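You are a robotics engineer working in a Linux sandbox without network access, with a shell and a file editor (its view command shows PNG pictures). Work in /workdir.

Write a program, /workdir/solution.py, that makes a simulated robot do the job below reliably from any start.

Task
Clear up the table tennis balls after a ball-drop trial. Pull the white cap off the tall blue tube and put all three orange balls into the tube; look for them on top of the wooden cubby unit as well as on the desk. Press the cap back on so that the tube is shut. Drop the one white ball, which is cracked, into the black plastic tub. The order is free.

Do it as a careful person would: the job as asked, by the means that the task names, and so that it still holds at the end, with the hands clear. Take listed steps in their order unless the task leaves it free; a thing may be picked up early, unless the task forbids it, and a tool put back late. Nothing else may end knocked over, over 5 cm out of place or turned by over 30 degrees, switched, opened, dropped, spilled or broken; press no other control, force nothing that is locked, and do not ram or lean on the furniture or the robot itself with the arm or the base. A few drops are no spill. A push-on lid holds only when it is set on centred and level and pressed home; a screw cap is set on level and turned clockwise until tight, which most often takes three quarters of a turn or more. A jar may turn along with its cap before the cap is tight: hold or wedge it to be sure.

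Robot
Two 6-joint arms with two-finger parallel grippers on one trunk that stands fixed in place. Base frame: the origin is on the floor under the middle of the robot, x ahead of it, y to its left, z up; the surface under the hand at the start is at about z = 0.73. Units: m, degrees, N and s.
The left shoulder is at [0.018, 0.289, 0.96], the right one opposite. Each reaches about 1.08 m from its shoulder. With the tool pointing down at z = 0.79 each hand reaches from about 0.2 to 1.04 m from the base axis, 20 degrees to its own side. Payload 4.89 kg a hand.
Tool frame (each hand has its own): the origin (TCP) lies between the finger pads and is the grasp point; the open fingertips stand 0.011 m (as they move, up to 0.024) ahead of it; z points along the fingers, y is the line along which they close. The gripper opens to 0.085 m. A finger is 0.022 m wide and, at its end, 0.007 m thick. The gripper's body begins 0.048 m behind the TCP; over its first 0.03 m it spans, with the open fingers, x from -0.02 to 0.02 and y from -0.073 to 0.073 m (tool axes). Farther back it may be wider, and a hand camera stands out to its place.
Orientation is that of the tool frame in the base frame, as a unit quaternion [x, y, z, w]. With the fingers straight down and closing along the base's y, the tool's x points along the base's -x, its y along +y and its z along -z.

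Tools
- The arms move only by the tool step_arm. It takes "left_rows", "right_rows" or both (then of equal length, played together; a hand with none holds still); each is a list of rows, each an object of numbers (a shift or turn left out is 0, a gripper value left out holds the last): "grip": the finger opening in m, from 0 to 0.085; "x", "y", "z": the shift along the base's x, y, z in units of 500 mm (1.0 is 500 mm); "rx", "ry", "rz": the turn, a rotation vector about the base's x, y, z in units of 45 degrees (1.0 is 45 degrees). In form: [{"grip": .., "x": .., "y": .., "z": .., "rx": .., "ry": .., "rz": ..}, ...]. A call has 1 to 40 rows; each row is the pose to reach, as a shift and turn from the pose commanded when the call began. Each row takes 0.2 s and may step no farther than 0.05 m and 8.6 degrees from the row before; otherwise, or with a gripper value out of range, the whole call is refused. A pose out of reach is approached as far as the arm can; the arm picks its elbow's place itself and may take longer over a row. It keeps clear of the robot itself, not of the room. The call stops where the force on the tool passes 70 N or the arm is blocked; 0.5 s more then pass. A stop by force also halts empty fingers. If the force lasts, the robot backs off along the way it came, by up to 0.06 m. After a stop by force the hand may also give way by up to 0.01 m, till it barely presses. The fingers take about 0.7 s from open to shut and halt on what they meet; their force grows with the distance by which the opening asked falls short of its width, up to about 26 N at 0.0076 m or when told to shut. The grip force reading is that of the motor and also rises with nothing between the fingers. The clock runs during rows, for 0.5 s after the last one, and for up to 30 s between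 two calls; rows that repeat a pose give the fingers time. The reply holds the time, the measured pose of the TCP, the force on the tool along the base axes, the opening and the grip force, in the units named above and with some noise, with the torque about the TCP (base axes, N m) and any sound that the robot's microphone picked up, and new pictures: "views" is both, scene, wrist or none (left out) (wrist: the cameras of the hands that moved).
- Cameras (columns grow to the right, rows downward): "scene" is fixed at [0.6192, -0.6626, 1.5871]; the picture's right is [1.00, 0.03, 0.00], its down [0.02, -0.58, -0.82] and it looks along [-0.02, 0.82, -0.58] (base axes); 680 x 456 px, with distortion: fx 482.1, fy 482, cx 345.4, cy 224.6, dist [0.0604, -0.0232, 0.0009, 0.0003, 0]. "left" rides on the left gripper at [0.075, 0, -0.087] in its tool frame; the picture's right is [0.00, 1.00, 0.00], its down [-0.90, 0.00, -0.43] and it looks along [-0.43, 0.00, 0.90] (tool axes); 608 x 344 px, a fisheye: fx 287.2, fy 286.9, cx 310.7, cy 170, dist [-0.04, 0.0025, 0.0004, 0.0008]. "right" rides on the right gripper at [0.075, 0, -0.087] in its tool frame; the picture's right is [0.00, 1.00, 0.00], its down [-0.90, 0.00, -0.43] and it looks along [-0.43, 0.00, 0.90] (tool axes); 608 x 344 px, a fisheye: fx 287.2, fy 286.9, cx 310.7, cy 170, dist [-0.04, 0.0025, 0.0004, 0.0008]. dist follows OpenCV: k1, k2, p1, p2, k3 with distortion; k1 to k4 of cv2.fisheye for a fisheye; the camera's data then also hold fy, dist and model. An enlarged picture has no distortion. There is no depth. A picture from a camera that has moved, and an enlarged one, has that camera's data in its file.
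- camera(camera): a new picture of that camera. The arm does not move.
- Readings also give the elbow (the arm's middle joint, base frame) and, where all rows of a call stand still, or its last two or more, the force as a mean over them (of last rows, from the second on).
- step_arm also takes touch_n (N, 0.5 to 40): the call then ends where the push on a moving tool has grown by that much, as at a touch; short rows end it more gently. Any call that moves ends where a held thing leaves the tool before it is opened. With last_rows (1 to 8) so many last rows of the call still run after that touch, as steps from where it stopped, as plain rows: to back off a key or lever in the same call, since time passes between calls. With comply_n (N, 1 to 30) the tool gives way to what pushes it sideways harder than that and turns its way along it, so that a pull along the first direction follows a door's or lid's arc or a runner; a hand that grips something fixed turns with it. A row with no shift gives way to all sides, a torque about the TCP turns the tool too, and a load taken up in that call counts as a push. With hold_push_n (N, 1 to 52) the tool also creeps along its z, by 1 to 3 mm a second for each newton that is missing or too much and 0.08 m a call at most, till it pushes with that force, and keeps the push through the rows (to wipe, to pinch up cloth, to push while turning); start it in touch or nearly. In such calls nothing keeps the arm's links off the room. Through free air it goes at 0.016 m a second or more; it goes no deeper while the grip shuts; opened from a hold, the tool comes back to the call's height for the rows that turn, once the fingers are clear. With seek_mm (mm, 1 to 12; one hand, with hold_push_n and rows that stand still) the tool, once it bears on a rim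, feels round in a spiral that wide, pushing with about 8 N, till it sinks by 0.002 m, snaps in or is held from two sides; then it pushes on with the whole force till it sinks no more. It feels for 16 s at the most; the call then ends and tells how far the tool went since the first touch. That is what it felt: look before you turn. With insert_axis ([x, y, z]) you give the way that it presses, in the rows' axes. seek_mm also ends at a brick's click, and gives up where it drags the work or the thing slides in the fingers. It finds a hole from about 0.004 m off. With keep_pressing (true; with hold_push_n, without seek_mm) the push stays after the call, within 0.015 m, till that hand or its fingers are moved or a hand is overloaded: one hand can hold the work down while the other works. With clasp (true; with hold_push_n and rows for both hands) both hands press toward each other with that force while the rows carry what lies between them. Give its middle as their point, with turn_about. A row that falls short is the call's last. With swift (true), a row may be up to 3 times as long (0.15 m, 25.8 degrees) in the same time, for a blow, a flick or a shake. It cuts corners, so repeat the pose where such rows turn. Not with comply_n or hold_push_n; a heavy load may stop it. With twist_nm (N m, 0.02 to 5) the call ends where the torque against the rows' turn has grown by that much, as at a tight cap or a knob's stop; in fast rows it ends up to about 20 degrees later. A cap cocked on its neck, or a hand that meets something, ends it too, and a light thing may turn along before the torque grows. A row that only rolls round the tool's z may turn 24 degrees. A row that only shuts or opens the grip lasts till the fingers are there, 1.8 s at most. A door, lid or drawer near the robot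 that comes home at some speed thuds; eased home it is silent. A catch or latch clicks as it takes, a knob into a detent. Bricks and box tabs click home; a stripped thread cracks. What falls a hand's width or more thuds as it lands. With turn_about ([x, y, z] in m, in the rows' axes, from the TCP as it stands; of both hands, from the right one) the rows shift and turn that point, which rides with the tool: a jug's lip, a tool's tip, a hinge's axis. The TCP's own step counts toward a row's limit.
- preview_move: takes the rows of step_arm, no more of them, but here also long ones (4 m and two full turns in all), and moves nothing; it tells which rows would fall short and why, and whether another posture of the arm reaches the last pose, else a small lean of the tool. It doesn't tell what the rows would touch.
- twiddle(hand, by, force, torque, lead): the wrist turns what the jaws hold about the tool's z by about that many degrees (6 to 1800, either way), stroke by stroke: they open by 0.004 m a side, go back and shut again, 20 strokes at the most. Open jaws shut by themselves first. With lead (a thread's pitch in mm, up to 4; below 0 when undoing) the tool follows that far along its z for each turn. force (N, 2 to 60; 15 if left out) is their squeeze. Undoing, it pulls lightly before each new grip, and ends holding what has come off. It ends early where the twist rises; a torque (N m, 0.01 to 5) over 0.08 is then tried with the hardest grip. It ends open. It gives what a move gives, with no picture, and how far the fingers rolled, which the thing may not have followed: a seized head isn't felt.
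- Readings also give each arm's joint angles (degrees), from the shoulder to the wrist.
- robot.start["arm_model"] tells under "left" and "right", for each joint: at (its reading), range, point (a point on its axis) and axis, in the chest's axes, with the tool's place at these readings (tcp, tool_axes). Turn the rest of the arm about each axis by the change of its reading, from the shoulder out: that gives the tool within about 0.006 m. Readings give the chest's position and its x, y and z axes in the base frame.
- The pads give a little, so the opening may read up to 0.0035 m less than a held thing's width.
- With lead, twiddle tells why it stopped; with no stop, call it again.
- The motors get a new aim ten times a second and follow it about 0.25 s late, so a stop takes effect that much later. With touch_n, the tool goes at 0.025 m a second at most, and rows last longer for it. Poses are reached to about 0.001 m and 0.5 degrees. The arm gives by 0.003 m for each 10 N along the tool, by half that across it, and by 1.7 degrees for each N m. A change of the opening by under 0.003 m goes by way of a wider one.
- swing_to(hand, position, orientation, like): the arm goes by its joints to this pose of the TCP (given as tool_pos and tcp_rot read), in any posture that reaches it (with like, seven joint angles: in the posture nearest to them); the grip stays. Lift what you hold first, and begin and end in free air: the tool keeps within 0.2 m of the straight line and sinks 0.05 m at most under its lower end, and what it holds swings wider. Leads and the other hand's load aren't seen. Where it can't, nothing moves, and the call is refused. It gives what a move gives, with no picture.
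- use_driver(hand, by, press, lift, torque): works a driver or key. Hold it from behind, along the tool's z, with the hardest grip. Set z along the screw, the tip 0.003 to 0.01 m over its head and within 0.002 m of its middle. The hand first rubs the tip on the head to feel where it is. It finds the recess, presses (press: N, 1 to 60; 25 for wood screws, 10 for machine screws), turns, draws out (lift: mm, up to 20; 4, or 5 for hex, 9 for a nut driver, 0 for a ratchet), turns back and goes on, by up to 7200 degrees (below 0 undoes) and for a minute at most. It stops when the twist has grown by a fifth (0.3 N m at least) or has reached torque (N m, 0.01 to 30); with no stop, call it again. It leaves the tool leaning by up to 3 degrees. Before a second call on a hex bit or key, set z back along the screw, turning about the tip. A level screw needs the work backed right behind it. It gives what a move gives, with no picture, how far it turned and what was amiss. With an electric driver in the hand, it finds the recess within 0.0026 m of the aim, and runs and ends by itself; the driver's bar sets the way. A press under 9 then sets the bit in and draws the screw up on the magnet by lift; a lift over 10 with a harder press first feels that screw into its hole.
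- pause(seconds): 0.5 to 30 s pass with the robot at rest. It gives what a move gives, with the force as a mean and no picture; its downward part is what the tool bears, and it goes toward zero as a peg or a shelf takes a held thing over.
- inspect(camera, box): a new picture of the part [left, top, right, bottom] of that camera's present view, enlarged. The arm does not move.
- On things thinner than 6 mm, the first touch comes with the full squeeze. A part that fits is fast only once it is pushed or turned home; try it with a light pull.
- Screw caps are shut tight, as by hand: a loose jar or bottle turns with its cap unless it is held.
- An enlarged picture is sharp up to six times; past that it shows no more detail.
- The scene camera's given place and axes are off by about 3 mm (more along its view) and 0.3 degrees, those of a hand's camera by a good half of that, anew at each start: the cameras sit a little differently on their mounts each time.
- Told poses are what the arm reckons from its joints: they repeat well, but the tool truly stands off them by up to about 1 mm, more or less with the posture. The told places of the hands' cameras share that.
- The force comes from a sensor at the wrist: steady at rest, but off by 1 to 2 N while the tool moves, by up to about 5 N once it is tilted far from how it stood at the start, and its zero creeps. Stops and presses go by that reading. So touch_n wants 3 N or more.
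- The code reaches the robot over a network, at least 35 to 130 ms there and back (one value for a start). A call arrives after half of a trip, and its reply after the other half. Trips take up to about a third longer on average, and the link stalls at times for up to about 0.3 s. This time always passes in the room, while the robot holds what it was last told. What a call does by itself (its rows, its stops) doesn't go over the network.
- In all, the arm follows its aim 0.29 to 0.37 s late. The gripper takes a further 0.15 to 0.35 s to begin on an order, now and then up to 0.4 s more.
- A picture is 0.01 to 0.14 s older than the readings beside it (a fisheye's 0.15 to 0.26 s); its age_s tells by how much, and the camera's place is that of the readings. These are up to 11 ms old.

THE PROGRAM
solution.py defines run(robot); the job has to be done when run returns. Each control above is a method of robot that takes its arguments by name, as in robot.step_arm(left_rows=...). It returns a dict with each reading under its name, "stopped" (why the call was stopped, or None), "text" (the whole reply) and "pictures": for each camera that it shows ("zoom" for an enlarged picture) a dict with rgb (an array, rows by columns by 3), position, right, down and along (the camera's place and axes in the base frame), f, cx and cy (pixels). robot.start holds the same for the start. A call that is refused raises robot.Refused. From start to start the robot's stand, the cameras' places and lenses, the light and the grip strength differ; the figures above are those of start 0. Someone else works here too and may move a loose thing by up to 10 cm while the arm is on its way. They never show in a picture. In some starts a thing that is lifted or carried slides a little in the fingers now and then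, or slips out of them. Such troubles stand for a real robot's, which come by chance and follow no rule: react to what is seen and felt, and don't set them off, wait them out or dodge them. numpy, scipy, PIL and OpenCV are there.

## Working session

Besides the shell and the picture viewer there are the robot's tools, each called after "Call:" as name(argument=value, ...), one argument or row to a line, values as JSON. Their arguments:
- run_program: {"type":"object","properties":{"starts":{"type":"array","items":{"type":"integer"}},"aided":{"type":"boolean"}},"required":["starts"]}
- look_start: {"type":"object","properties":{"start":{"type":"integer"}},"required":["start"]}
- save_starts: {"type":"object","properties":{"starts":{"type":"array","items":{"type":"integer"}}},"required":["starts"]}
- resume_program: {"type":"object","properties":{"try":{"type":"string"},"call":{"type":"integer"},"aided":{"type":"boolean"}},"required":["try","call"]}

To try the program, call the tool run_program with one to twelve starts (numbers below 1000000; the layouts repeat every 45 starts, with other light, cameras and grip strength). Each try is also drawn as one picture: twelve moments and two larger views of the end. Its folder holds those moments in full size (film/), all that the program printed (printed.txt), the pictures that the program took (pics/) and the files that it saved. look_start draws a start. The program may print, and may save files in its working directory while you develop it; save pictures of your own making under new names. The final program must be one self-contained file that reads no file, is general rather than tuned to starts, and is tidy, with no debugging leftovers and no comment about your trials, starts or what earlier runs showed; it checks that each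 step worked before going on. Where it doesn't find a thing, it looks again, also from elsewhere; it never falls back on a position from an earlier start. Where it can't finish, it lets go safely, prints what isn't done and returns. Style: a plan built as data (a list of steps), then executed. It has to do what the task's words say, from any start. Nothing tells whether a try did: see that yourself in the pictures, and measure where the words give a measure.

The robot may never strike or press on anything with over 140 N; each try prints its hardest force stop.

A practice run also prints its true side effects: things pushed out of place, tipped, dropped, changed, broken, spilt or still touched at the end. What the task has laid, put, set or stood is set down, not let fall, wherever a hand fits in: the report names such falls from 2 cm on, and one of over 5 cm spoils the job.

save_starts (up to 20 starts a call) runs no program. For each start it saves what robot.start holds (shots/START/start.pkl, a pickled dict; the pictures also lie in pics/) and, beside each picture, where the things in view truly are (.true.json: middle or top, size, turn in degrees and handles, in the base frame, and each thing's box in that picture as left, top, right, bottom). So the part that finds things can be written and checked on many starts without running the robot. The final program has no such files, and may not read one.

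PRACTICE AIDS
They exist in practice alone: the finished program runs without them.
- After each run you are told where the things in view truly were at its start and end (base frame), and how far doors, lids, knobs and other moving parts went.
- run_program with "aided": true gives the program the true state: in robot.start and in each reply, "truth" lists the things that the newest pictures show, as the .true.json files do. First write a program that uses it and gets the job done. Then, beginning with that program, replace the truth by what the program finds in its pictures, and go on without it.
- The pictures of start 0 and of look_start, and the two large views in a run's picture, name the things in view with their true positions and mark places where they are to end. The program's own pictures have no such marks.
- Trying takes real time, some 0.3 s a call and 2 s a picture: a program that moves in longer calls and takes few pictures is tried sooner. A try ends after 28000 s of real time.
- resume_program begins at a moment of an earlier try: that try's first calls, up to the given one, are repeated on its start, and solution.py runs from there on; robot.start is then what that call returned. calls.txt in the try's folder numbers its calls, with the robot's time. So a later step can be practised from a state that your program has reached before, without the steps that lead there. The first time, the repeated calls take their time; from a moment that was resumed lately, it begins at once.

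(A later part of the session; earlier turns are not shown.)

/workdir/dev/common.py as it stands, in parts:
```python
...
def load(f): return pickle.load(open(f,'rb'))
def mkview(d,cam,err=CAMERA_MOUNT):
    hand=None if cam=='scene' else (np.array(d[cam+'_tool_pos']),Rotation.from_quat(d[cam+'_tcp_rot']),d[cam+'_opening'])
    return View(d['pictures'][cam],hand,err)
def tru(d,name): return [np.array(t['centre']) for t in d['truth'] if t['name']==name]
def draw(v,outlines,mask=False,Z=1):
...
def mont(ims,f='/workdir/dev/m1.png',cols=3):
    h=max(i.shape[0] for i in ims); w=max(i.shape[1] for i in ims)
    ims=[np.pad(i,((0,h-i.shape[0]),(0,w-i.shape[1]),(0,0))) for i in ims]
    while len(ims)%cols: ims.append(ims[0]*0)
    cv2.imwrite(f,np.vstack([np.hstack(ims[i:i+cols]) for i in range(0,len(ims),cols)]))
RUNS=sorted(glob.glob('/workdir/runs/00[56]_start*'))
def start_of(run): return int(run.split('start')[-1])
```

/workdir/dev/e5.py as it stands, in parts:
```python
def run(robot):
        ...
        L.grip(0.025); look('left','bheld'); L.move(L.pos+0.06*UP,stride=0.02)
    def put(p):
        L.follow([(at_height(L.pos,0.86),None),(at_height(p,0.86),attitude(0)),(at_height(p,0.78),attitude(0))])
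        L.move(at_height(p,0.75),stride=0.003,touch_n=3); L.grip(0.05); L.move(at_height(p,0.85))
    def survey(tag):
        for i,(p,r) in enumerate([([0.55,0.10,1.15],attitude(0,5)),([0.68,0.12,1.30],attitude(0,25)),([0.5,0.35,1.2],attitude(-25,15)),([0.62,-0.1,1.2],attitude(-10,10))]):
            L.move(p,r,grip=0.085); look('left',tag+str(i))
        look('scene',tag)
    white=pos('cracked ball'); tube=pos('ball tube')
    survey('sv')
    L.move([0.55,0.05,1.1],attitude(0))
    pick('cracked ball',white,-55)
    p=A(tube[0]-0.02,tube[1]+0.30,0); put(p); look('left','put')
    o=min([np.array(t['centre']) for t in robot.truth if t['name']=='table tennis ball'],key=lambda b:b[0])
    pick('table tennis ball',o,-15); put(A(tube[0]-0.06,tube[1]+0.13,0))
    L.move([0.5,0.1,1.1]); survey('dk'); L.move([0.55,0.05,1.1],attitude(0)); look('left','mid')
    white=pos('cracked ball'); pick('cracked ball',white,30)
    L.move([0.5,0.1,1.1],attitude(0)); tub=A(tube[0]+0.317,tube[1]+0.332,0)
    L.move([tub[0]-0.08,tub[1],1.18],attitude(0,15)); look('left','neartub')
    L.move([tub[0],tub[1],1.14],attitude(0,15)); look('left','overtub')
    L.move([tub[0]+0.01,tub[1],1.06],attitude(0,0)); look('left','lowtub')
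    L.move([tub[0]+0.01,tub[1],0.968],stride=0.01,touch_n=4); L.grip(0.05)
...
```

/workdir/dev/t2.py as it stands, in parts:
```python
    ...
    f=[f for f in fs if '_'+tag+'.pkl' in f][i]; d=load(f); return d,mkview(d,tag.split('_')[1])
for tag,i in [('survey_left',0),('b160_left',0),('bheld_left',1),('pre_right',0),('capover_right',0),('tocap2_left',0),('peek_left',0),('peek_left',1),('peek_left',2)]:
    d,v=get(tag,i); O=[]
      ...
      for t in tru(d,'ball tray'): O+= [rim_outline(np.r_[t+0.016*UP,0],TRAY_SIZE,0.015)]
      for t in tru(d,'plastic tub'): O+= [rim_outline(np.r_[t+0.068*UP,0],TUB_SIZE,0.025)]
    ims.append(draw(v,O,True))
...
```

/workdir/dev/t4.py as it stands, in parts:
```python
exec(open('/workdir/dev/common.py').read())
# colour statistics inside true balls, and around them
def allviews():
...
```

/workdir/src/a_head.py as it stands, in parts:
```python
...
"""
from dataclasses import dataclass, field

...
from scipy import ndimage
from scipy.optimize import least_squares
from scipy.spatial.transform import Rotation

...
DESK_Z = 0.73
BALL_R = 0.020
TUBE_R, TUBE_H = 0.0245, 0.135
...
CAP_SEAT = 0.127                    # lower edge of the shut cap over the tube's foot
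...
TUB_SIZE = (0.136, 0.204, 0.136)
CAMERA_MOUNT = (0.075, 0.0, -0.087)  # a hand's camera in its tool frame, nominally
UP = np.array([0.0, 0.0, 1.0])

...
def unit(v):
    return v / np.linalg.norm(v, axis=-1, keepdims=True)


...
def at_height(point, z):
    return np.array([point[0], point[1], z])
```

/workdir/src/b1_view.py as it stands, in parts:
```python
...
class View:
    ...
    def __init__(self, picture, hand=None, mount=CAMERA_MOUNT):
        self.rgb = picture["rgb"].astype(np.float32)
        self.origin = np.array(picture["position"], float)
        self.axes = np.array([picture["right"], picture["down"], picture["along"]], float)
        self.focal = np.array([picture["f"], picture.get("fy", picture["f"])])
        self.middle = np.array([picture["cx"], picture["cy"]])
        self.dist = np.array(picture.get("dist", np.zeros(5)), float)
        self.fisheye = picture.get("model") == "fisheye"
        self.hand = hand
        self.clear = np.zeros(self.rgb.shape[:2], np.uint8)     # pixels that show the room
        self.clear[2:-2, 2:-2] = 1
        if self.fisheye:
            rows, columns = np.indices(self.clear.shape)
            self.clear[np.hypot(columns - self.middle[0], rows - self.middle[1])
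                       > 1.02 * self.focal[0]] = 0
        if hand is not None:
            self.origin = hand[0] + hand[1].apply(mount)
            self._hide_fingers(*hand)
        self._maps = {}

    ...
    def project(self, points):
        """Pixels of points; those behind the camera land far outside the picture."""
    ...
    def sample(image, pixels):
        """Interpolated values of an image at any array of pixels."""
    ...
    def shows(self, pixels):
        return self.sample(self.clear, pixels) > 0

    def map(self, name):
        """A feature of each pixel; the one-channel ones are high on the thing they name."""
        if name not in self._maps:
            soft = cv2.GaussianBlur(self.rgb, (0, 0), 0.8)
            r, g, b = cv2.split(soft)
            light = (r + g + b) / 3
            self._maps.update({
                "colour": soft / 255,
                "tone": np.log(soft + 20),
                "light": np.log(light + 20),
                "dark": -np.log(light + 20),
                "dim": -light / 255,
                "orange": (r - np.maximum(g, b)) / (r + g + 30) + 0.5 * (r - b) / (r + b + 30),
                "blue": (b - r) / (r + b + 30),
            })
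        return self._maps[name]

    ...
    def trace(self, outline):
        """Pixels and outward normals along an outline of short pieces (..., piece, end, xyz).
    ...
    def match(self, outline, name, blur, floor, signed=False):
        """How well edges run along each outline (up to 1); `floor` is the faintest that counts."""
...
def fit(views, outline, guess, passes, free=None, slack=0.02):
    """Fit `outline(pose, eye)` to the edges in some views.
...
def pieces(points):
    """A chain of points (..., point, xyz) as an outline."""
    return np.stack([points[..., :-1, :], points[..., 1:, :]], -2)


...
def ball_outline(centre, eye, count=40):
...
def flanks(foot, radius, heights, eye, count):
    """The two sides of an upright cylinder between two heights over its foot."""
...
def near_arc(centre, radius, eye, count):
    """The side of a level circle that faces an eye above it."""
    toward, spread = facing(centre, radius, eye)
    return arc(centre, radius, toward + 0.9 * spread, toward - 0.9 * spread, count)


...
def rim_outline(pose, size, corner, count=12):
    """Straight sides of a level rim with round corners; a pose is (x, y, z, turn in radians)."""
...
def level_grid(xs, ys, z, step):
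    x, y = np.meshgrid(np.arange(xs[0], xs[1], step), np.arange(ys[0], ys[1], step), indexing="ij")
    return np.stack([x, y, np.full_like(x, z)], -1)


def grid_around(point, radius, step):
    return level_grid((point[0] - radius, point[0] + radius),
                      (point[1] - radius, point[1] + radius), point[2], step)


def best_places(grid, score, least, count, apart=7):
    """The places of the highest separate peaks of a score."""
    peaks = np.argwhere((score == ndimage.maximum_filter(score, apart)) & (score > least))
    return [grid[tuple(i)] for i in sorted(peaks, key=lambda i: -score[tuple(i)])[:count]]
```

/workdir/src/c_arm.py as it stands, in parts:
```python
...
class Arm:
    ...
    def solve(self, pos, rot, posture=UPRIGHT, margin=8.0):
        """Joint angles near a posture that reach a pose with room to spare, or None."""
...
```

View /workdir/dev/m1.png

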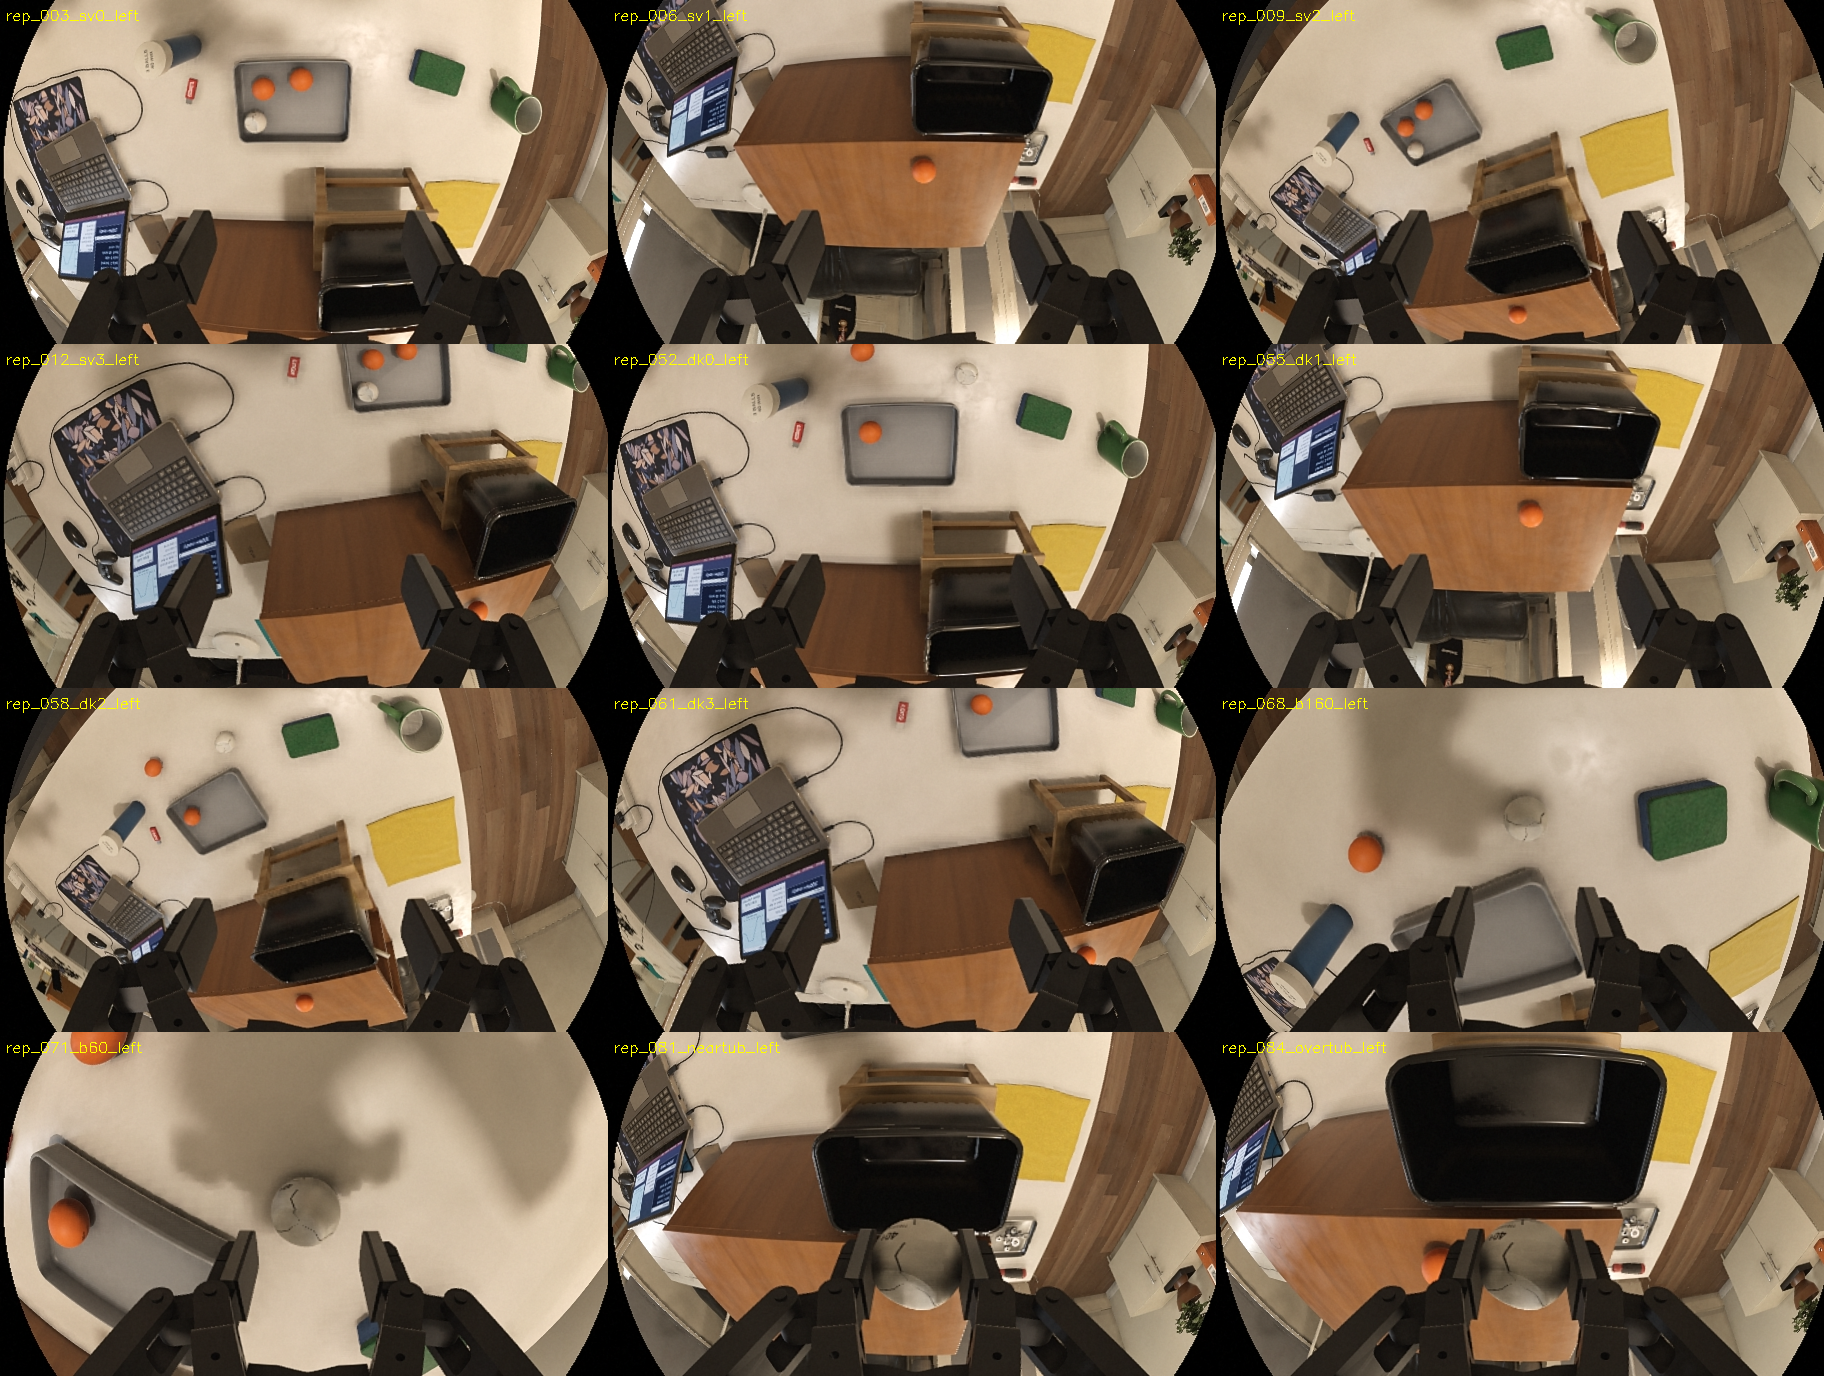

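```bash
cd /workdir && python3 - <<'EOF'
import re
s=open('src/b1_view.py').read()
s=s.replace('''"orange": (r - np.maximum(g, b)) / (r + g + 30) + 0.5 * (r - b) / (r + b + 30),''','''"orange": (r - 0.75 * g - 0.25 * b) / 255,''')
open('src/b1_view.py','w').write(s)
EOF
cat > src/b2_things.py <<'EOF'
# ---------------------------------------------------------------------------
# Finding the things
# ---------------------------------------------------------------------------

@dataclass
class Ball:
    colour: str
    centre: np.ndarray
    spread: np.ndarray      # covariance of the centre
    quality: float

    def apart(self, other):
        """Distance to another sighting, in standard deviations."""
        offset = self.centre - other.centre
        return float(np.sqrt(offset @ np.linalg.solve(self.spread + other.spread, offset)))


def within_reach(point):
    return (0.2 < point[0] < 1.2 and abs(point[1]) < 0.7
            and DESK_Z < point[2] < DESK_Z + 0.45)


def round_spots(view):
    """The clearest round outlines of any size and contrast, as (pixel, radius)."""
    image = np.dstack([view.map("tone"), 8 * view.map("orange")])
    clear, spots = view.clear.astype(np.float32), []
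    y, x = np.mgrid[-15:16, -15:16]
    radii = 5.3 * 2 ** (np.arange(8) / 6)
    for scale in (1, 2, 4, 8):
        down, right = np.gradient(image, axis=(0, 1))
        weight = clear / ((right ** 2 + down ** 2).sum(-1) + 0.02 ** 2)
        grain = [(right ** 2 - down ** 2).sum(-1) * weight, (2 * right * down).sum(-1) * weight]
        scores = []
        for radius in radii:
            ring = np.exp(-((np.hypot(x, y) - radius) / 0.9) ** 2)
            ring /= ring.sum()
            along = sum(cv2.filter2D(part, -1, ring * wave(2 * np.arctan2(y, x)))
                        for part, wave in zip(grain, (np.cos, np.sin)))
            scores.append(along / np.maximum(cv2.filter2D(clear, -1, ring), 0.6))
        scores = np.array(scores)
        peaks = (scores == ndimage.maximum_filter(scores, (3, 5, 5))) & (scores > 0.4)
        spots += [(scores[k, row, column], np.array([column, row]) * scale, radii[k] * scale)
                  for k, row, column in np.argwhere(peaks)]
        image, clear = cv2.pyrDown(image), cv2.pyrDown(clear)
    return [spot[1:] for spot in sorted(spots, key=lambda spot: -spot[0])[:100]]


def colour_at(view, centre):
    """'orange', 'white' or None for what the view shows where a ball would be."""
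    rim = view.trace(ball_outline(centre, view.origin))[0]
    middle = view.project(centre)
    inside = np.vstack([middle + (rim - middle) * share for share in (0.25, 0.5, 0.75)])
    shown = view.shows(inside)
    if shown.mean() < 0.5:
        return None
    red, green, blue = np.median(view.sample(view.map("colour"), inside)[shown], axis=0) + 1e-3
    if red > 0.4 and 0.33 < green / red < 0.85 and blue / red < 0.52:
        return "orange"
    if red > 0.25 and 0.72 < green / red < 1.15 and 0.55 < blue / red < 1.2:
        return "white"
    return None


def measure_ball(view, colour, guess):
    """Fit a ball near a guess to one view; its apparent size gives the distance."""
    distance = np.linalg.norm(guess - view.origin)
    reach = max(2.5, 0.15 * view.focal[0] * BALL_R / distance)
    rough, fine, floor = ("orange", "orange", 0.01) if colour == "orange" else ("tone", "colour", 0.008)
    centre, on_edge = fit([view], ball_outline, guess,
                          [(rough, reach, 2 * floor), (fine, 2.0, floor), (fine, 1.5, floor)],
                          slack=0.05)
    outline = ball_outline(centre, view.origin)
    roundness = (view.match(outline, "orange", 0.5, 0.005, signed=True) if colour == "orange"
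                 else view.match(outline, "light", 0.5, 0.006))
    distance = np.linalg.norm(centre - view.origin)
    ray = (centre - view.origin) / distance
    across, along = 0.002 + 0.005 * distance, 0.002 + 0.02 * distance + 15 * distance ** 2 / view.focal[0]
    spread = across ** 2 * np.eye(3) + along ** 2 * np.outer(ray, ray)
    return Ball(colour, centre, spread, float(on_edge * roundness))


def balls_in(view, colour):
    """What may be balls of a colour in one view, the clearest first."""
    if view.spots is None:
        view.spots = round_spots(view)
    balls = []
    for pixel, radius in view.spots:
        rays = view.rays(pixel + radius * np.array([[0, 0], [1, 0], [-1, 0], [0, 1], [0, -1]]))
        guess = view.origin + rays[0] * BALL_R / np.linalg.norm(rays[1:] - rays[0], axis=1).mean()
        if colour_at(view, guess) == colour:
            ball = measure_ball(view, colour, guess)
            if ball.quality > 0.45 and colour_at(view, ball.centre) == colour:
                balls.append(ball)
    balls.sort(key=lambda ball: -ball.quality)
    return [ball for i, ball in enumerate(balls) if all(ball.apart(b) > 2 for b in balls[:i])]


def fuse(balls):
    weights = [np.linalg.inv(ball.spread) for ball in balls]
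    spread = np.linalg.inv(sum(weights))
    return Ball(balls[0].colour, spread @ sum(w @ b.centre for w, b in zip(weights, balls)), spread,
                sum(ball.quality ** 2 for ball in balls))


def find_balls(views, colour):
    """Balls of a colour on which at least two views agree, the surest first."""
    sightings = [balls_in(view, colour) for view in views]
    groups = []
    for own in sightings:
        for seed in own:
            group = [seed]
            for others in sightings:
                if others is not own and others:
                    nearest = min(others, key=fuse(group).apart)
                    group += [nearest] * (fuse(group).apart(nearest) < 3.3)
            if len(group) > 1 and within_reach(fuse(group).centre):
                groups.append(group)
    balls, taken = [], set()
    for group in sorted(groups, key=lambda group: -fuse(group).quality):
        if not taken & set(map(id, group)):
            taken |= set(map(id, group))
            balls.append(fuse(group))
    return balls
EOF
sed -i 's/        self._maps = {}/        self._maps, self.spots = {}, None/' src/b1_view.py
cat >> dev/common.py <<'EOF'
RUNS9=sorted(glob.glob('/workdir/runs/009_start*'))
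def rep(run,tag,i=0): return load(sorted(glob.glob(run+f'/rep_*_{tag}.pkl'))[i])
def vw(run,tag,i=0): return mkview(rep(run,tag,i),tag.split('_')[1])
EOF
cat > dev/t8.py <<'EOF'
exec(open('/workdir/dev/common.py').read())
np.set_printoptions(precision=3)
for r in RUNS9:
    s=start_of(r); d0=load(f'/workdir/shots/{s}/start.pkl')
    for tag in('sv','dk'):
        V=[vw(r,tag+'_scene')]+[vw(r,f'{tag}{i}_left') for i in range(3)]
        if tag=='sv': V+=[mkview(d0,'left'),mkview(d0,'right')]
        d=rep(r,tag+'2_left'); t=time.time()
        for col,nm in(('orange','table tennis ball'),('white','cracked ball')):
            B=find_balls(V,col); T=tru(d,nm); out=[]
            for b in B[:5]:
                e=min((b.centre-c for c in T),key=np.linalg.norm)
                out.append('%.2f %s'%(b.quality,(e*1000).round().astype(int)) if np.linalg.norm(e)<.03 else 'FP %.2f %s'%(b.quality,b.centre))
            print(s,tag,col[0],' | '.join(out))
print(time.time()-t)
EOF
python3 dev/t8.py
```

```text
11 sv o 4.95 [ 0 -2 -2] | 4.94 [ 0 -2 -2] | 2.42 [-2 -1  0]
11 sv w 4.24 [ 2 -3  0] | FP 0.82 [0.58  0.509 0.811] | FP 0.75 [1.122 0.489 0.764] | FP 0.60 [ 0.732 -0.421  0.733]
11 dk o 2.97 [-1 -3 -7] | 2.97 [-1 -1 -1] | 2.38 [-2 -1  0]
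11 dk w 1.49 [ 0 -1  4] | FP 0.71 [ 0.733 -0.423  0.731] | 0.56 [  5  -3 -12]
12 sv o 4.93 [ 2 -2 -7] | 4.91 [ 2 -2 -8] | 2.38 [ 6 -1 -5]
12 sv w 4.12 [ 5 -4 -6] | FP 0.93 [ 0.899 -0.504  0.875] | FP 0.61 [ 0.531 -0.083  0.937] | FP 0.56 [ 0.502 -0.119  0.839] | FP 0.52 [ 0.62  -0.218  1.   ]
12 dk o 2.96 [  0  -5 -10] | 2.96 [ 3 -4 -8] | 2.27 [ 6 -1 -5]
12 dk w 0.96 [-1 -2  4] | FP 0.52 [ 0.543 -0.224  1.162]
13 sv o 4.94 [-2 -1 -3] | 4.94 [-1 -1 -3] | 2.46 [ 1 -1 -5]
13 sv w 3.96 [ 0 -3 -1] | FP 1.20 [0.753 0.311 0.827] | FP 0.63 [ 0.895 -0.592  0.835] | FP 0.59 [1.125 0.512 0.791] | FP 0.57 [ 0.732 -0.364  0.733]
13 dk o 2.97 [-1 -2 -4] | 2.82 [-2 -3 -6] | 2.50 [ 1 -1 -5]
13 dk w 1.18 [-2 -5  3]
14 sv o 4.93 [ 3 -2 -5] | 4.92 [ 3 -2 -5] | 2.33 [ 3 -1 -2]
14 sv w 3.84 [ 5 -4 -3] | FP 0.66 [ 0.849 -0.49   0.887]
14 dk o 2.96 [ 2 -3 -8] | 2.96 [ 3 -3 -5] | 2.36 [ 3 -1 -3]
14 dk w 0.98 [ 3 -4 -2] | FP 0.53 [ 0.62  -0.607  1.104]
15 sv o 4.91 [ 2 -1 -4] | 4.91 [ 2 -1 -5] | 1.47 [ 5 -1 -5]
15 sv w 3.34 [ 4 -2 -2] | FP 0.80 [ 0.506 -0.13   0.972] | FP 0.73 [0.581 0.387 0.939] | FP 0.66 [1.124 0.457 0.809] | FP 0.59 [ 0.947 -0.556  0.839]
15 dk o 2.96 [ 2 -3 -9] | 2.95 [ 3 -3 -7] | 1.49 [ 5 -1 -5]
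15 dk w 
16 sv o 4.93 [ 1 -2  0] | 4.93 [ 1 -2  0] | 1.76 [-1 -2  2]
16 sv w 3.76 [ 3 -3  2] | FP 1.38 [0.747 0.303 0.844] | FP 0.97 [ 0.728 -0.355  0.745] | FP 0.64 [1.112 0.52  0.804]
16 dk o 2.97 [ 1 -3 -3] | 2.96 [ 1 -2  1] | 1.97 [-1 -2  2]
16 dk w FP 0.72 [ 0.73  -0.362  0.74 ] | 0.57 [ 0 -2 13] | FP 0.56 [ 0.615 -0.563  1.105] | FP 0.52 [1.111 0.519 0.805]
17 sv o 4.92 [-3 -2  3] | 4.91 [-4 -2  3] | 1.93 [-1 -3  1]
17 sv w 3.18 [-2 -4  4] | FP 0.90 [ 0.511 -0.241  1.031] | FP 0.81 [0.585 0.507 0.82 ] | FP 0.66 [1.152 0.49  0.736] | FP 0.65 [0.805 0.297 0.765]
17 dk o 2.95 [-2 -2  2] | 2.94 [-3 -3  3] | 2.20 [-1 -3  1]
17 dk w 1.39 [-3 -4  4] | FP 0.61 [ 0.731 -0.426  0.732] | FP 0.55 [0.57  0.429 0.893]
18 sv o 4.92 [ 0 -2 -2] | 4.91 [ 0 -2 -2] | 2.31 [ 2 -2 -3]
18 sv w 4.00 [ 1 -3  1] | FP 0.85 [ 0.695 -0.109  0.951] | FP 0.75 [ 0.883 -0.483  0.889] | FP 0.72 [ 0.956 -0.658  0.819] | FP 0.68 [1.119 0.404 0.848]
18 dk o 2.96 [-1 -3 -4] | 2.95 [ 0 -3 -3] | 2.00 [ 1 -2 -3]
18 dk w 0.99 [ 2 -6 -6] | FP 0.49 [ 0.635 -0.304  0.926]
2.794013261795044
```

```bash
cd /workdir && cat > dev/t9.py <<'EOF'
exec(open('/workdir/dev/t4.py').read().split("if __name__")[0])
import collections
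RUNS+=RUNS9
S=collections.defaultdict(list)
for s,tag,cam,d,T in allviews():
    if tag[:2] not in('st','su','b1','b6','ba','sv','dk','mi','c2','hi'): continue
    v=mkview(d,cam)
    for t in T:
        c=np.array(t['centre'])
        if t['name']!='table tennis ball' or v.shows(v.trace(ball_outline(c,v.origin))[0]).mean()<.95: continue
        b=measure_ball(v,'orange',c)
        if b.quality<.9: continue
        D=np.linalg.norm(c-v.origin); D2=np.linalg.norm(b.centre-v.origin)
        S[cam,tag[:4] if tag[:2] not in('sv','dk') else tag[2:]].append(np.r_[D,v.project(b.centre)-v.project(c),v.focal[0]*BALL_R*(1/D2-1/D)])
for k,a in sorted(S.items()):
    a=np.array(a); print(k,len(a),a.mean(0),a.std(0))
EOF
python3 dev/t9.py
```

```text
('left', '0') 27 [ 0.5  -0.86 -0.03 -0.39] [0.01 0.65 0.85 0.07]
('left', '1') 11 [ 0.48 -1.06 -0.09 -0.39] [0.01 0.61 1.03 0.09]
('left', '2') 32 [ 0.64 -0.51  0.12 -0.43] [0.02 0.91 0.43 0.07]
('left', '3') 19 [ 0.54 -0.93  0.   -0.39] [0.01 0.42 0.9  0.04]
('left', 'b160') 77 [ 0.27 -0.35 -0.14 -0.3 ] [0.02 1.37 1.24 0.22]
('left', 'b60') 60 [ 0.17 -0.39 -0.43 -0.3 ] [0.03 1.99 1.83 0.44]
('left', 'back') 18 [ 0.47 -0.84 -1.35 -0.31] [0.01 0.72 1.07 0.08]
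('left', 'c250') 9 [ 0.35 -0.23 -1.51 -0.07] [0.   1.59 1.16 0.14]
('left', 'mid') 16 [ 0.45 -0.9  -0.12 -0.42] [0.01 0.6  0.85 0.09]
('left', 'star') 90 [ 0.68 -0.6  -0.34 -0.33] [0.04 0.74 0.73 0.07]
('left', 'surv') 12 [ 0.59 -0.37  0.3  -0.32] [0.04 1.15 0.88 0.08]
('right', 'high') 12 [ 0.55 -0.03 -0.92 -0.32] [0.08 0.73 0.64 0.14]
('right', 'star') 90 [ 0.7  -0.44 -0.29 -0.34] [0.04 0.75 0.78 0.07]
('scene', '') 42 [ 1.11  0.48  0.68 -0.29] [0.16 2.27 2.08 0.05]
('scene', 'star') 114 [ 1.11  0.03 -0.24 -0.26] [0.17 1.72 2.07 0.09]
('scene', 'surv') 23 [ 1.11  0.08 -1.03 -0.22] [0.2  1.65 1.54 0.11]
```

```bash
cd /workdir && python3 - <<'EOF'
s=open('src/b1_view.py').read()
s=s.replace('''self.middle = np.array([picture["cx"], picture["cy"]])''','''self.middle = np.array([picture["cx"], picture["cy"]]) - 0.5''')
open('src/b1_view.py','w').write(s)
s=open('src/b2_things.py').read()
s=s.replace('''    distance = np.linalg.norm(centre - view.origin)
    ray = (centre - view.origin) / distance
    across, along = 0.002 + 0.005 * distance, 0.002 + 0.02 * distance + 15 * distance ** 2 / view.focal[0]
    spread = across ** 2 * np.eye(3) + along ** 2 * np.outer(ray, ray)
    return Ball(colour, centre, spread, float(on_edge * roundness))
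''','''    ray, size = unit(centre - view.origin), view.focal[0] * BALL_R
    distance = size / (size / np.linalg.norm(centre - view.origin) + BLUR_LOSS)
    across, along = 0.002 + 0.005 * distance, 0.01 * distance + 0.3 * distance ** 2 / size
    spread = across ** 2 * np.eye(3) + along ** 2 * np.outer(ray, ray)
    return Ball(colour, view.origin + distance * ray, spread, float(on_edge * roundness))
''')
s=s.replace('''def within_reach(point):''','''def camera_mount(view):
    """Where a hand's camera really sits in the tool frame, from its open fingertips, or None."""
    pos, rot, opening = view.hand
    edges = [((0.011, 0.007, 0.002), (0.011, 0.007, 0.007), 4),
             ((0.0105, 0.0055, 0.0095), (0.0105, 0.0015, 0.0095), 5),
             ((0.006, 0.0, 0.011), (-0.006, 0.0, 0.011), 7),
             ((-0.0106, 0.0, 0.004), (-0.0106, 0.0, -0.018), 8)]
    tips = np.concatenate([
        pieces(((np.linspace(a, b, count + 1) + [0, opening / 2, 0]) * [1, side, 1])[::-side])
        for side in (-1, 1) for a, b, count in edges])
    bare = copy(view)
    bare.clear = np.ones_like(view.clear)
    shift, on_edge = fit([bare], lambda shift, _: pos + (tips - shift) @ rot.as_matrix().T, np.zeros(3),
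                         [("dark", 9, 0.03), ("dark", 5, 0.03), ("dim", 2.5, 0.015), ("dim", 2, 0.015)],
                         slack=0.004)
    return rot.inv().apply(view.origin - pos) + shift if on_edge > 0.7 else None


def within_reach(point):''')
open('src/b2_things.py','w').write(s)
s=open('src/a_head.py').read()
s=s.replace("from dataclasses import dataclass, field","from copy import copy\nfrom dataclasses import dataclass")
s=s.replace("from scipy.optimize import least_squares\n","")
s=s.replace("UP = np.array","BLUR_LOSS = 0.33                     # pixels by which blur shrinks a ball's radius\nUP = np.array")
open('src/a_head.py','w').write(s)
EOF
cat > dev/t10.py <<'EOF'
exec(open('/workdir/dev/common.py').read())
E=[];E0=[];W=[]
MOUNT={}
for r in RUNS+RUNS9:
    d0=load(f'/workdir/shots/{start_of(r)}/start.pkl')
    fs=[f for f in sorted(glob.glob(r+'/rep_*left.pkl')) if f.split('_')[-2] in('survey','back','overcap','sv0','sv1','sv2')]
    M=[camera_mount(mkview(d,'left')) for d in [d0]+[load(f) for f in fs]]; n=sum(m is None for m in M); M=np.array([m for m in M if m is not None])
    m=np.median(M,0) if len(M) else np.array(CAMERA_MOUNT)
    MR=[camera_mount(mkview(d,'right')) for d in [d0]+[load(f) for f in sorted(glob.glob(r+'/rep_*right.pkl')) if f.split('_')[-2] in('high','pre','end')]]; nr=sum(x is None for x in MR); MR=np.array([x for x in MR if x is not None])
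    MOUNT[r]={'left':m,'right':np.median(MR,0) if len(MR) else np.array(CAMERA_MOUNT),'scene':None}
    e=[];e0=[]
    for f in sorted(glob.glob(r+'/rep_*_b60_left.pkl')):
        d=load(f)
        for mm,out in((m,e),(CAMERA_MOUNT,e0)):
            v=mkview(d,'left',mm); pos,rot,_=v.hand
            t=min([t for t in d['truth'] if t['name'] in('table tennis ball','cracked ball')],key=lambda t:np.linalg.norm(t['centre']-pos))
            c=np.array(t['centre']); b=measure_ball(v,'orange' if t['name'][0]=='t' else 'white',c)
            if t['name'][0]=='t': out.append(1000*rot.inv().apply(b.centre-c))
            elif out is e: W.append(np.r_[1000*(b.centre-c),b.quality])
    print(r[-7:],n,(m-CAMERA_MOUNT)*1000,np.ptp(M,axis=0)*1000 if len(M) else '',np.mean(e,0),np.mean(e0,0),'| R',nr,np.ptp(MR,axis=0)*1000 if len(MR) else ''); E+=e;E0+=e0
print(np.mean(E,0),np.std(E,0),np.mean(E0,0),np.std(E0,0)); print(np.array(W))
pickle.dump(MOUNT,open('/workdir/dev/mounts.pkl','wb'))
EOF
python3 dev/t10.py
```

```text
_start3 0 [ 0.31  0.43 -0.39] [0.17 0.25 0.72] [ 0.57 -0.13 -0.33] [ 0.24 -0.55  0.11] | R 0 [0.26 0.11 0.25]
start10 1 [-1.19  0.15  3.56] [0.28 0.18 0.15] [0.32 0.12 0.56] [ 1.59 -0.03 -3.13] | R 0 [0.4  0.4  0.55]
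_start2 1 [ 0.17 -0.09  0.24] [0.1  0.05 0.04] [ 0.7  -0.05  0.78] [0.49 0.06 0.59] | R 0 [0.2  0.13 0.18]
_start4 0 [ 1.25  1.49 -4.1 ] [0.24 0.19 1.62] [ 0.64 -0.15  0.25] [-0.61 -1.64  4.33] | R 0 [0.83 0.48 0.19]
_start5 1 [-0.22 -0.01  1.19] [0.16 0.36 0.27] [ 0.25 -0.1   1.46] [ 0.48 -0.09  0.3 ] | R 0 [0.31 0.21 0.4 ]
_start6 1 [ 0.36 -1.81  1.69] [0.1  0.12 0.61] [ 0.46 -0.07 -0.43] [ 0.07  1.73 -2.06] | R 1 [0.1  0.28 0.45]
_start7 1 [ 1.52 -1.01  2.62] [0.13 0.19 0.1 ] [ 0.31 -0.33  0.21] [-1.21  0.67 -2.4 ] | R 0 [0.34 0.26 0.33]
_start8 1 [1.15 0.5  3.04] [0.17 0.26 0.18] [0.84 0.01 0.12] [-0.27 -0.47 -2.98] | R 1 [0.41 0.51 0.08]
_start9 0 [-0.46 -1.1  -0.58] [0.21 0.54 0.46] [0.63 0.12 0.21] [1.06 1.24 0.81] | R 0 [0.34 0.23 0.54]
start11 0 [ 1.02  0.6  -1.03] [0.24 0.43 0.39] [ 0.48 -0.49 -0.25] [-0.51 -1.09  0.7 ] | R 0 [0. 0. 0.]
start12 0 [0.79 0.66 0.15] [0.28 0.22 0.12] [ 0.43 -0.37  0.31] [-0.34 -1.03  0.12] | R 0 [0. 0. 0.]
start13 1 [ 0.81 -0.32 -2.16] [0.14 0.45 0.05] [ 1.11 -0.03  0.59] [0.29 0.3  2.72] | R 0 [0. 0. 0.]
start14 0 [ 1.99 -0.63 -3.12] [0.3 0.4 0.2] [ 0.19 -0.32 -0.15] [-1.69  0.27  2.79] | R 0 [0. 0. 0.]
start15 0 [ 1.05 -0.13 -3.14] [0.09 0.32 0.27] [ 0.41 -0.13  0.2 ] [-0.61  0.    3.32] | R 1 
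start16 0 [0.84 0.02 0.91] [0.12 0.23 0.3 ] [ 0.69 -0.15 -0.13] [-0.14 -0.17 -0.99] | R 0 [0. 0. 0.]
start17 1 [0.21 1.83 2.55] [0.41 0.11 0.12] [ 1.04 -0.4   0.33] [ 0.82 -2.27 -2.24] | R 0 [0. 0. 0.]
start18 0 [ 0.37  0.22 -0.26] [0.23 0.15 0.16] [ 1.21 -0.28  0.51] [ 0.77 -0.51  0.85] | R 0 [0. 0. 0.]
[ 0.56 -0.11  0.28] [0.51 0.49 0.58] [ 0.12 -0.05 -0.17] [0.92 1.07 2.27]
[[-0.16 -0.49  3.57  0.95]
 [ 0.49 -0.23  1.92  0.91]
 [ 0.34 -0.81  1.92  0.94]
 [ 0.5  -0.4   3.    0.94]
 [-0.02  0.09  0.76  0.93]
 [ 0.64 -0.36  4.07  0.92]
 [ 0.17 -1.27  2.33  0.91]
 [-0.22 -0.12  2.29  0.9 ]
 [ 0.51  0.08  2.76  0.97]
 [ 0.36 -0.76  2.86  0.95]
 [ 0.77 -1.36  2.96  0.81]
 [ 0.42 -0.25  2.67  0.89]
 [-0.29 -1.75  2.47  0.88]
 [-0.09 -0.58  2.37  0.94]
 [-1.15 -0.57  2.65  0.79]
 [ 0.49 -0.39  3.12  0.92]
 [ 0.38 -1.39  2.89  0.85]
 [ 0.75 -0.66  2.1   0.94]
 [ 0.24  0.41  2.28  0.83]
 [ 0.4  -0.33  3.29  0.92]
 [ 0.47 -1.34  2.48  0.78]
 [-0.33 -0.6   2.31  0.93]
 [-0.37 -0.82  2.33  0.82]
 [-0.2  -0.23  2.89  0.92]
 [ 0.52 -1.55  2.21  0.89]]
```

```bash
cd /workdir && python3 - <<'EOF'
s=open('src/b2_things.py').read()
s=s.replace('''[((0.011, 0.007, 0.002), (0.011, 0.007, 0.007), 4),
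             ((0.0105, 0.0055, 0.0095), (0.0105, 0.0015, 0.0095), 5),
             ((0.006, 0.0, 0.011), (-0.006, 0.0, 0.011), 7),
             ((-0.0106, 0.0, 0.004), (-0.0106, 0.0, -0.018), 8)]''','''[((0.0105, 0.007, 0.002), (0.0105, 0.007, 0.007), 4),
             ((0.010, 0.0055, 0.0095), (0.010, 0.0015, 0.0095), 5),
             ((0.006, 0.0, 0.011), (-0.006, 0.0, 0.011), 7),
             ((-0.011, 0.0, 0.004), (-0.011, 0.0, -0.018), 8)]''')
open('src/b2_things.py','w').write(s)
EOF
cat > src/b3_things.py <<'EOF'
def tube_outline(foot, eye):
    return np.concatenate([flanks(foot, TUBE_R, (0.012, CAP_SEAT - 0.015), eye, 14),
                           near_arc(foot, TUBE_R, eye, 8)], -3)


def find_tube(views, near=None):
    """The foot of the blue tube, anywhere on the desk or near a place, or None."""
    grid = (level_grid((0.2, 1.0), (-0.6, 0.6), DESK_Z, 0.006) if near is None
            else grid_around(at_height(near, DESK_Z), 0.14, 0.004))
    axis = grid[..., None, :] + np.linspace(0.02, 0.09, 5)[:, None] * UP
    score = 0
    for view in views:
        blue = (view.sample(view.map("blue"), view.project(axis)) > 0.05).mean(-1)
        sides = flanks(grid, TUBE_R, (0.015, 0.095), view.origin, 5)
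        score = score + blue * view.match(sides, "blue", 2.0, 0.008, signed=True)
    for guess in best_places(grid, score, 0.5 * min(len(views), 2), 3):
        foot, on_edge = fit(views, tube_outline, guess,
                            [("blue", 7, 0.02), ("blue", 3, 0.02), ("colour", 2, 0.012)], free=(0, 1))
        if on_edge > 0.5:
            return foot
    return None


def find_rim(views, size, corner, guess, span, step, rise=0.0):
    """A dark box's rim near a place, as ((x, y, z, turn), share on an edge).

    It is sought within `span` sideways and `rise` up and down.
    """
    offsets = np.arange(-span, span + 1e-6, step)
    poses = np.stack(np.meshgrid(guess[0] + offsets, guess[1] + offsets,
                                 guess[2] + np.arange(-rise, rise + 1e-6, 1.5 * step),
                                 np.radians(np.arange(-90, 90, 10))), -1).reshape(-1, 4)
    outlines = rim_outline(poses, size, corner, 5)
    blurs = [0.5 * step * view.focal[0] / np.linalg.norm(guess[:3] - view.origin) for view in views]
    score = sum(view.match(outlines, "dark", blur, 0.1 / blur, signed=True)
                for view, blur in zip(views, blurs))
    fits = [fit(views, lambda pose, _: rim_outline(pose, size, corner), pose,
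                [("dark", 2.5 * max(blurs), 0.04), ("dark", 4, 0.04), ("dim", 2.5, 0.015)],
                free=(0, 1, 2, 3) if rise else (0, 1, 3), slack=(0.02, 0.02, 0.02, 0.3))
            for pose in poses[np.argsort(-score)[:4]]]
    return max(fits, key=lambda found: found[1])


def find_tub(views):
    """The rim of the black tub, from the space that looks black in all views, or None."""
    step = 0.015
    grid = np.stack([level_grid((0.25, 1.15), (-0.65, 0.65), z, step)
                     for z in np.arange(DESK_Z + step, DESK_Z + 0.45, step)], 2)
    black = seen = 0
    for view in views:
        pixels, light = view.project(grid), view.map("light")
        shown = view.shows(pixels)
        dark = view.sample(light, pixels) < np.percentile(light[view.clear > 0], 75) - 0.9
        black, seen = black + (dark & shown), seen + shown
    score = ndimage.uniform_filter((black / np.maximum(seen, 3)) ** 3, (8, 8, 7), mode="constant")
    rims = [find_rim(views, TUB_SIZE, 0.03, middle + TUB_SIZE[2] / 2 * UP, 0.048, 0.012, 0.054)
            for middle in best_places(grid, score, 0.2, 2, apart=15)]
    rim, on_edge = max(rims, key=lambda found: found[1], default=(None, 0))
    return rim if on_edge > 0.35 else None
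EOF
cat >> dev/common.py <<'EOF'
MOUNT=pickle.load(open('/workdir/dev/mounts.pkl','rb'))
def vw(run,tag,i=0): c=tag.split('_')[1]; return mkview(rep(run,tag,i),c,MOUNT[run][c])
EOF
python3 dev/t10.py | grep -A0 '^\[ *[-0-9. ]*\] \['
cat > dev/t11.py <<'EOF'
exec(open('/workdir/dev/common.py').read())
np.set_printoptions(precision=1); ims=[]
for r in RUNS9:
    s=start_of(r); d0=load(f'/workdir/shots/{s}/start.pkl')
    V=[vw(r,'sv_scene')]+[vw(r,f'sv{i}_left') for i in range(3)]+[mkview(d0,c,MOUNT[r][c]) for c in('left','right')]
    d=rep(r,'sv2_left'); t=time.time(); f=find_tube(V); t1=time.time(); tub=find_tub(V); t2=time.time()
    T=np.r_[tru(d,'plastic tub')[0]+.068*UP,0]
    print(s,'tube',None if f is None else 1000*(f-tru(d,'ball tube')[0])[:2],'tub',None if tub is None else 1000*(tub-T),'%.1f %.1f'%(t1-t,t2-t1),end=' ')
    for tag in('neartub','overtub','lowtub','outtub'):
        v=vw(r,tag+'_left'); p,q=find_rim([v],TUB_SIZE,.03,T[:3]+[.03,-.05,0],.12,.012); print(tag,1000*(p-T),'%.2f'%q,end=' ')
        if tag=='overtub': ims.append(draw(v,[rim_outline(p,TUB_SIZE,.03)]))
    print()
mont(ims)
for r in RUNS:
    d=rep(r,'pre_right'); out=[]
    for tag in('high','pre','around','held','end'):
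        d=rep(r,tag+'_right'); v=vw(r,tag+'_right'); T=tru(d,'ball tube')[0]; f=find_tube([v],T+[.03,.02,0]); out.append(None if f is None else 1000*v.hand[1].inv().apply(at_height(f-T,0))[1:])
    print(start_of(r),*out)
EOF
python3 dev/t11.py
```

```text
[ 0.1  -0.11  0.26] [0.51 0.49 0.59] [ 0.12 -0.05 -0.17] [0.92 1.07 2.27]
11 tube [ 0.5 -1.9] tub [-3.5  6.3  7.1 -2.4] 1.1 0.6 neartub [ 7.6 -3.6  0.  -1.1] 0.52 overtub [-9.  -3.5  0.   1.7] 0.56 lowtub [ 1.5 -4.1  0.  -1. ] 0.59 outtub [-9.  -3.3  0.  -2.7] 0.56 
12 tube [ 0.5 -1.5] tub [  9.6   8.2  -2.6 -19.4] 0.7 1.1 neartub [ 6.2 -3.2  0.   8.5] 0.52 overtub [-9.5 -3.7  0.  -8. ] 0.63 lowtub [ 1.2 -4.3  0.   2.1] 0.59 outtub [-9.8 -3.6  0.  -0.2] 0.62 
13 tube [-1.  -1.9] tub [ 5.4  7.9 -2.1 -0.5] 0.7 1.1 neartub [ 5.3 -3.5  0.   5.5] 0.55 overtub [-10.7  -3.5   0.    2.9] 0.62 lowtub [ 0.5 -3.9  0.   1.1] 0.59 outtub [-11.   -3.6   0.    4.5] 0.64 
14 tube [ 0.7 -1.2] tub [6.9 6.6 0.8 1.8] 0.7 1.1 neartub [-15.6   7.9   0.  -34.4] 0.55 overtub [-8.1 -3.4  0.  -4.9] 0.63 lowtub [ 1.7 -4.   0.  -0.7] 0.59 outtub [-8.4 -3.4  0.   0.1] 0.60 
15 tube [3.5 0.5] tub [10.1  8.7 -1.9  0. ] 0.7 1.1 neartub [   41.1   -25.4     0.  -1569.1] 0.55 overtub [-9.6 -3.3  0.   0.8] 0.59 lowtub [ 1.7 -3.9  0.  -0.2] 0.59 outtub [-9.5 -3.1  0.  -1.1] 0.57 
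16 tube [ 1.  -1.9] tub [ 6.7  8.1  0.3 12.2] 0.7 1.1 neartub [ 6.8 -3.5  0.   4.1] 0.52 overtub [-8.9  4.2  0.   3.3] 0.60 lowtub [ 1.4 -4.   0.  -0.8] 0.59 outtub [-8.4 -3.7  0.  -9.9] 0.57 
17 tube [ 0.9 -2.6] tub [ 6.6  7.  -0.4  6.7] 0.7 0.6 neartub [ 5.8 -4.4  0.   2. ] 0.55 overtub [-10.4  -4.1   0.    1.2] 0.66 lowtub [ 1.3 -4.8  0.   1.9] 0.59 outtub [-10.2  -4.4   0.   -5.7] 0.61 
18 tube [ 2.  -0.5] tub [ 8.6  7.8 -2.8 -5.2] 0.7 1.1 neartub [-17.4  -4.4   0.   -9. ] 0.56 overtub [-10.   -4.1   0.   -0.1] 0.63 lowtub [ 1.1 -4.8  0.   1.7] 0.59 outtub [-10.   -4.2   0.    2.5] 0.64 
3 None [1.1 6.4] None None [0.5 7.1]
10 None None None None [ 0.1 10.2]
2 [-0.6 11.6] [-0.2  7.2] None None [1.  8.1]
4 [-0.8 10.6] [-0.2  7.5] None None [-0.7  7. ]
5 [-1.5 13.7] [-0.8  8.5] None None [-0.6 10.2]
6 [0.3 7.6] [ 0.1 -0.3] None None [1.7 6.5]
7 None [0.9 9.6] None None None
8 [ 0.7 15. ] [0.7 8.9] None None [ 0.9 10.1]
9 [0.8 7.1] [0.7 6. ] None None [-0.2  8.8]
```

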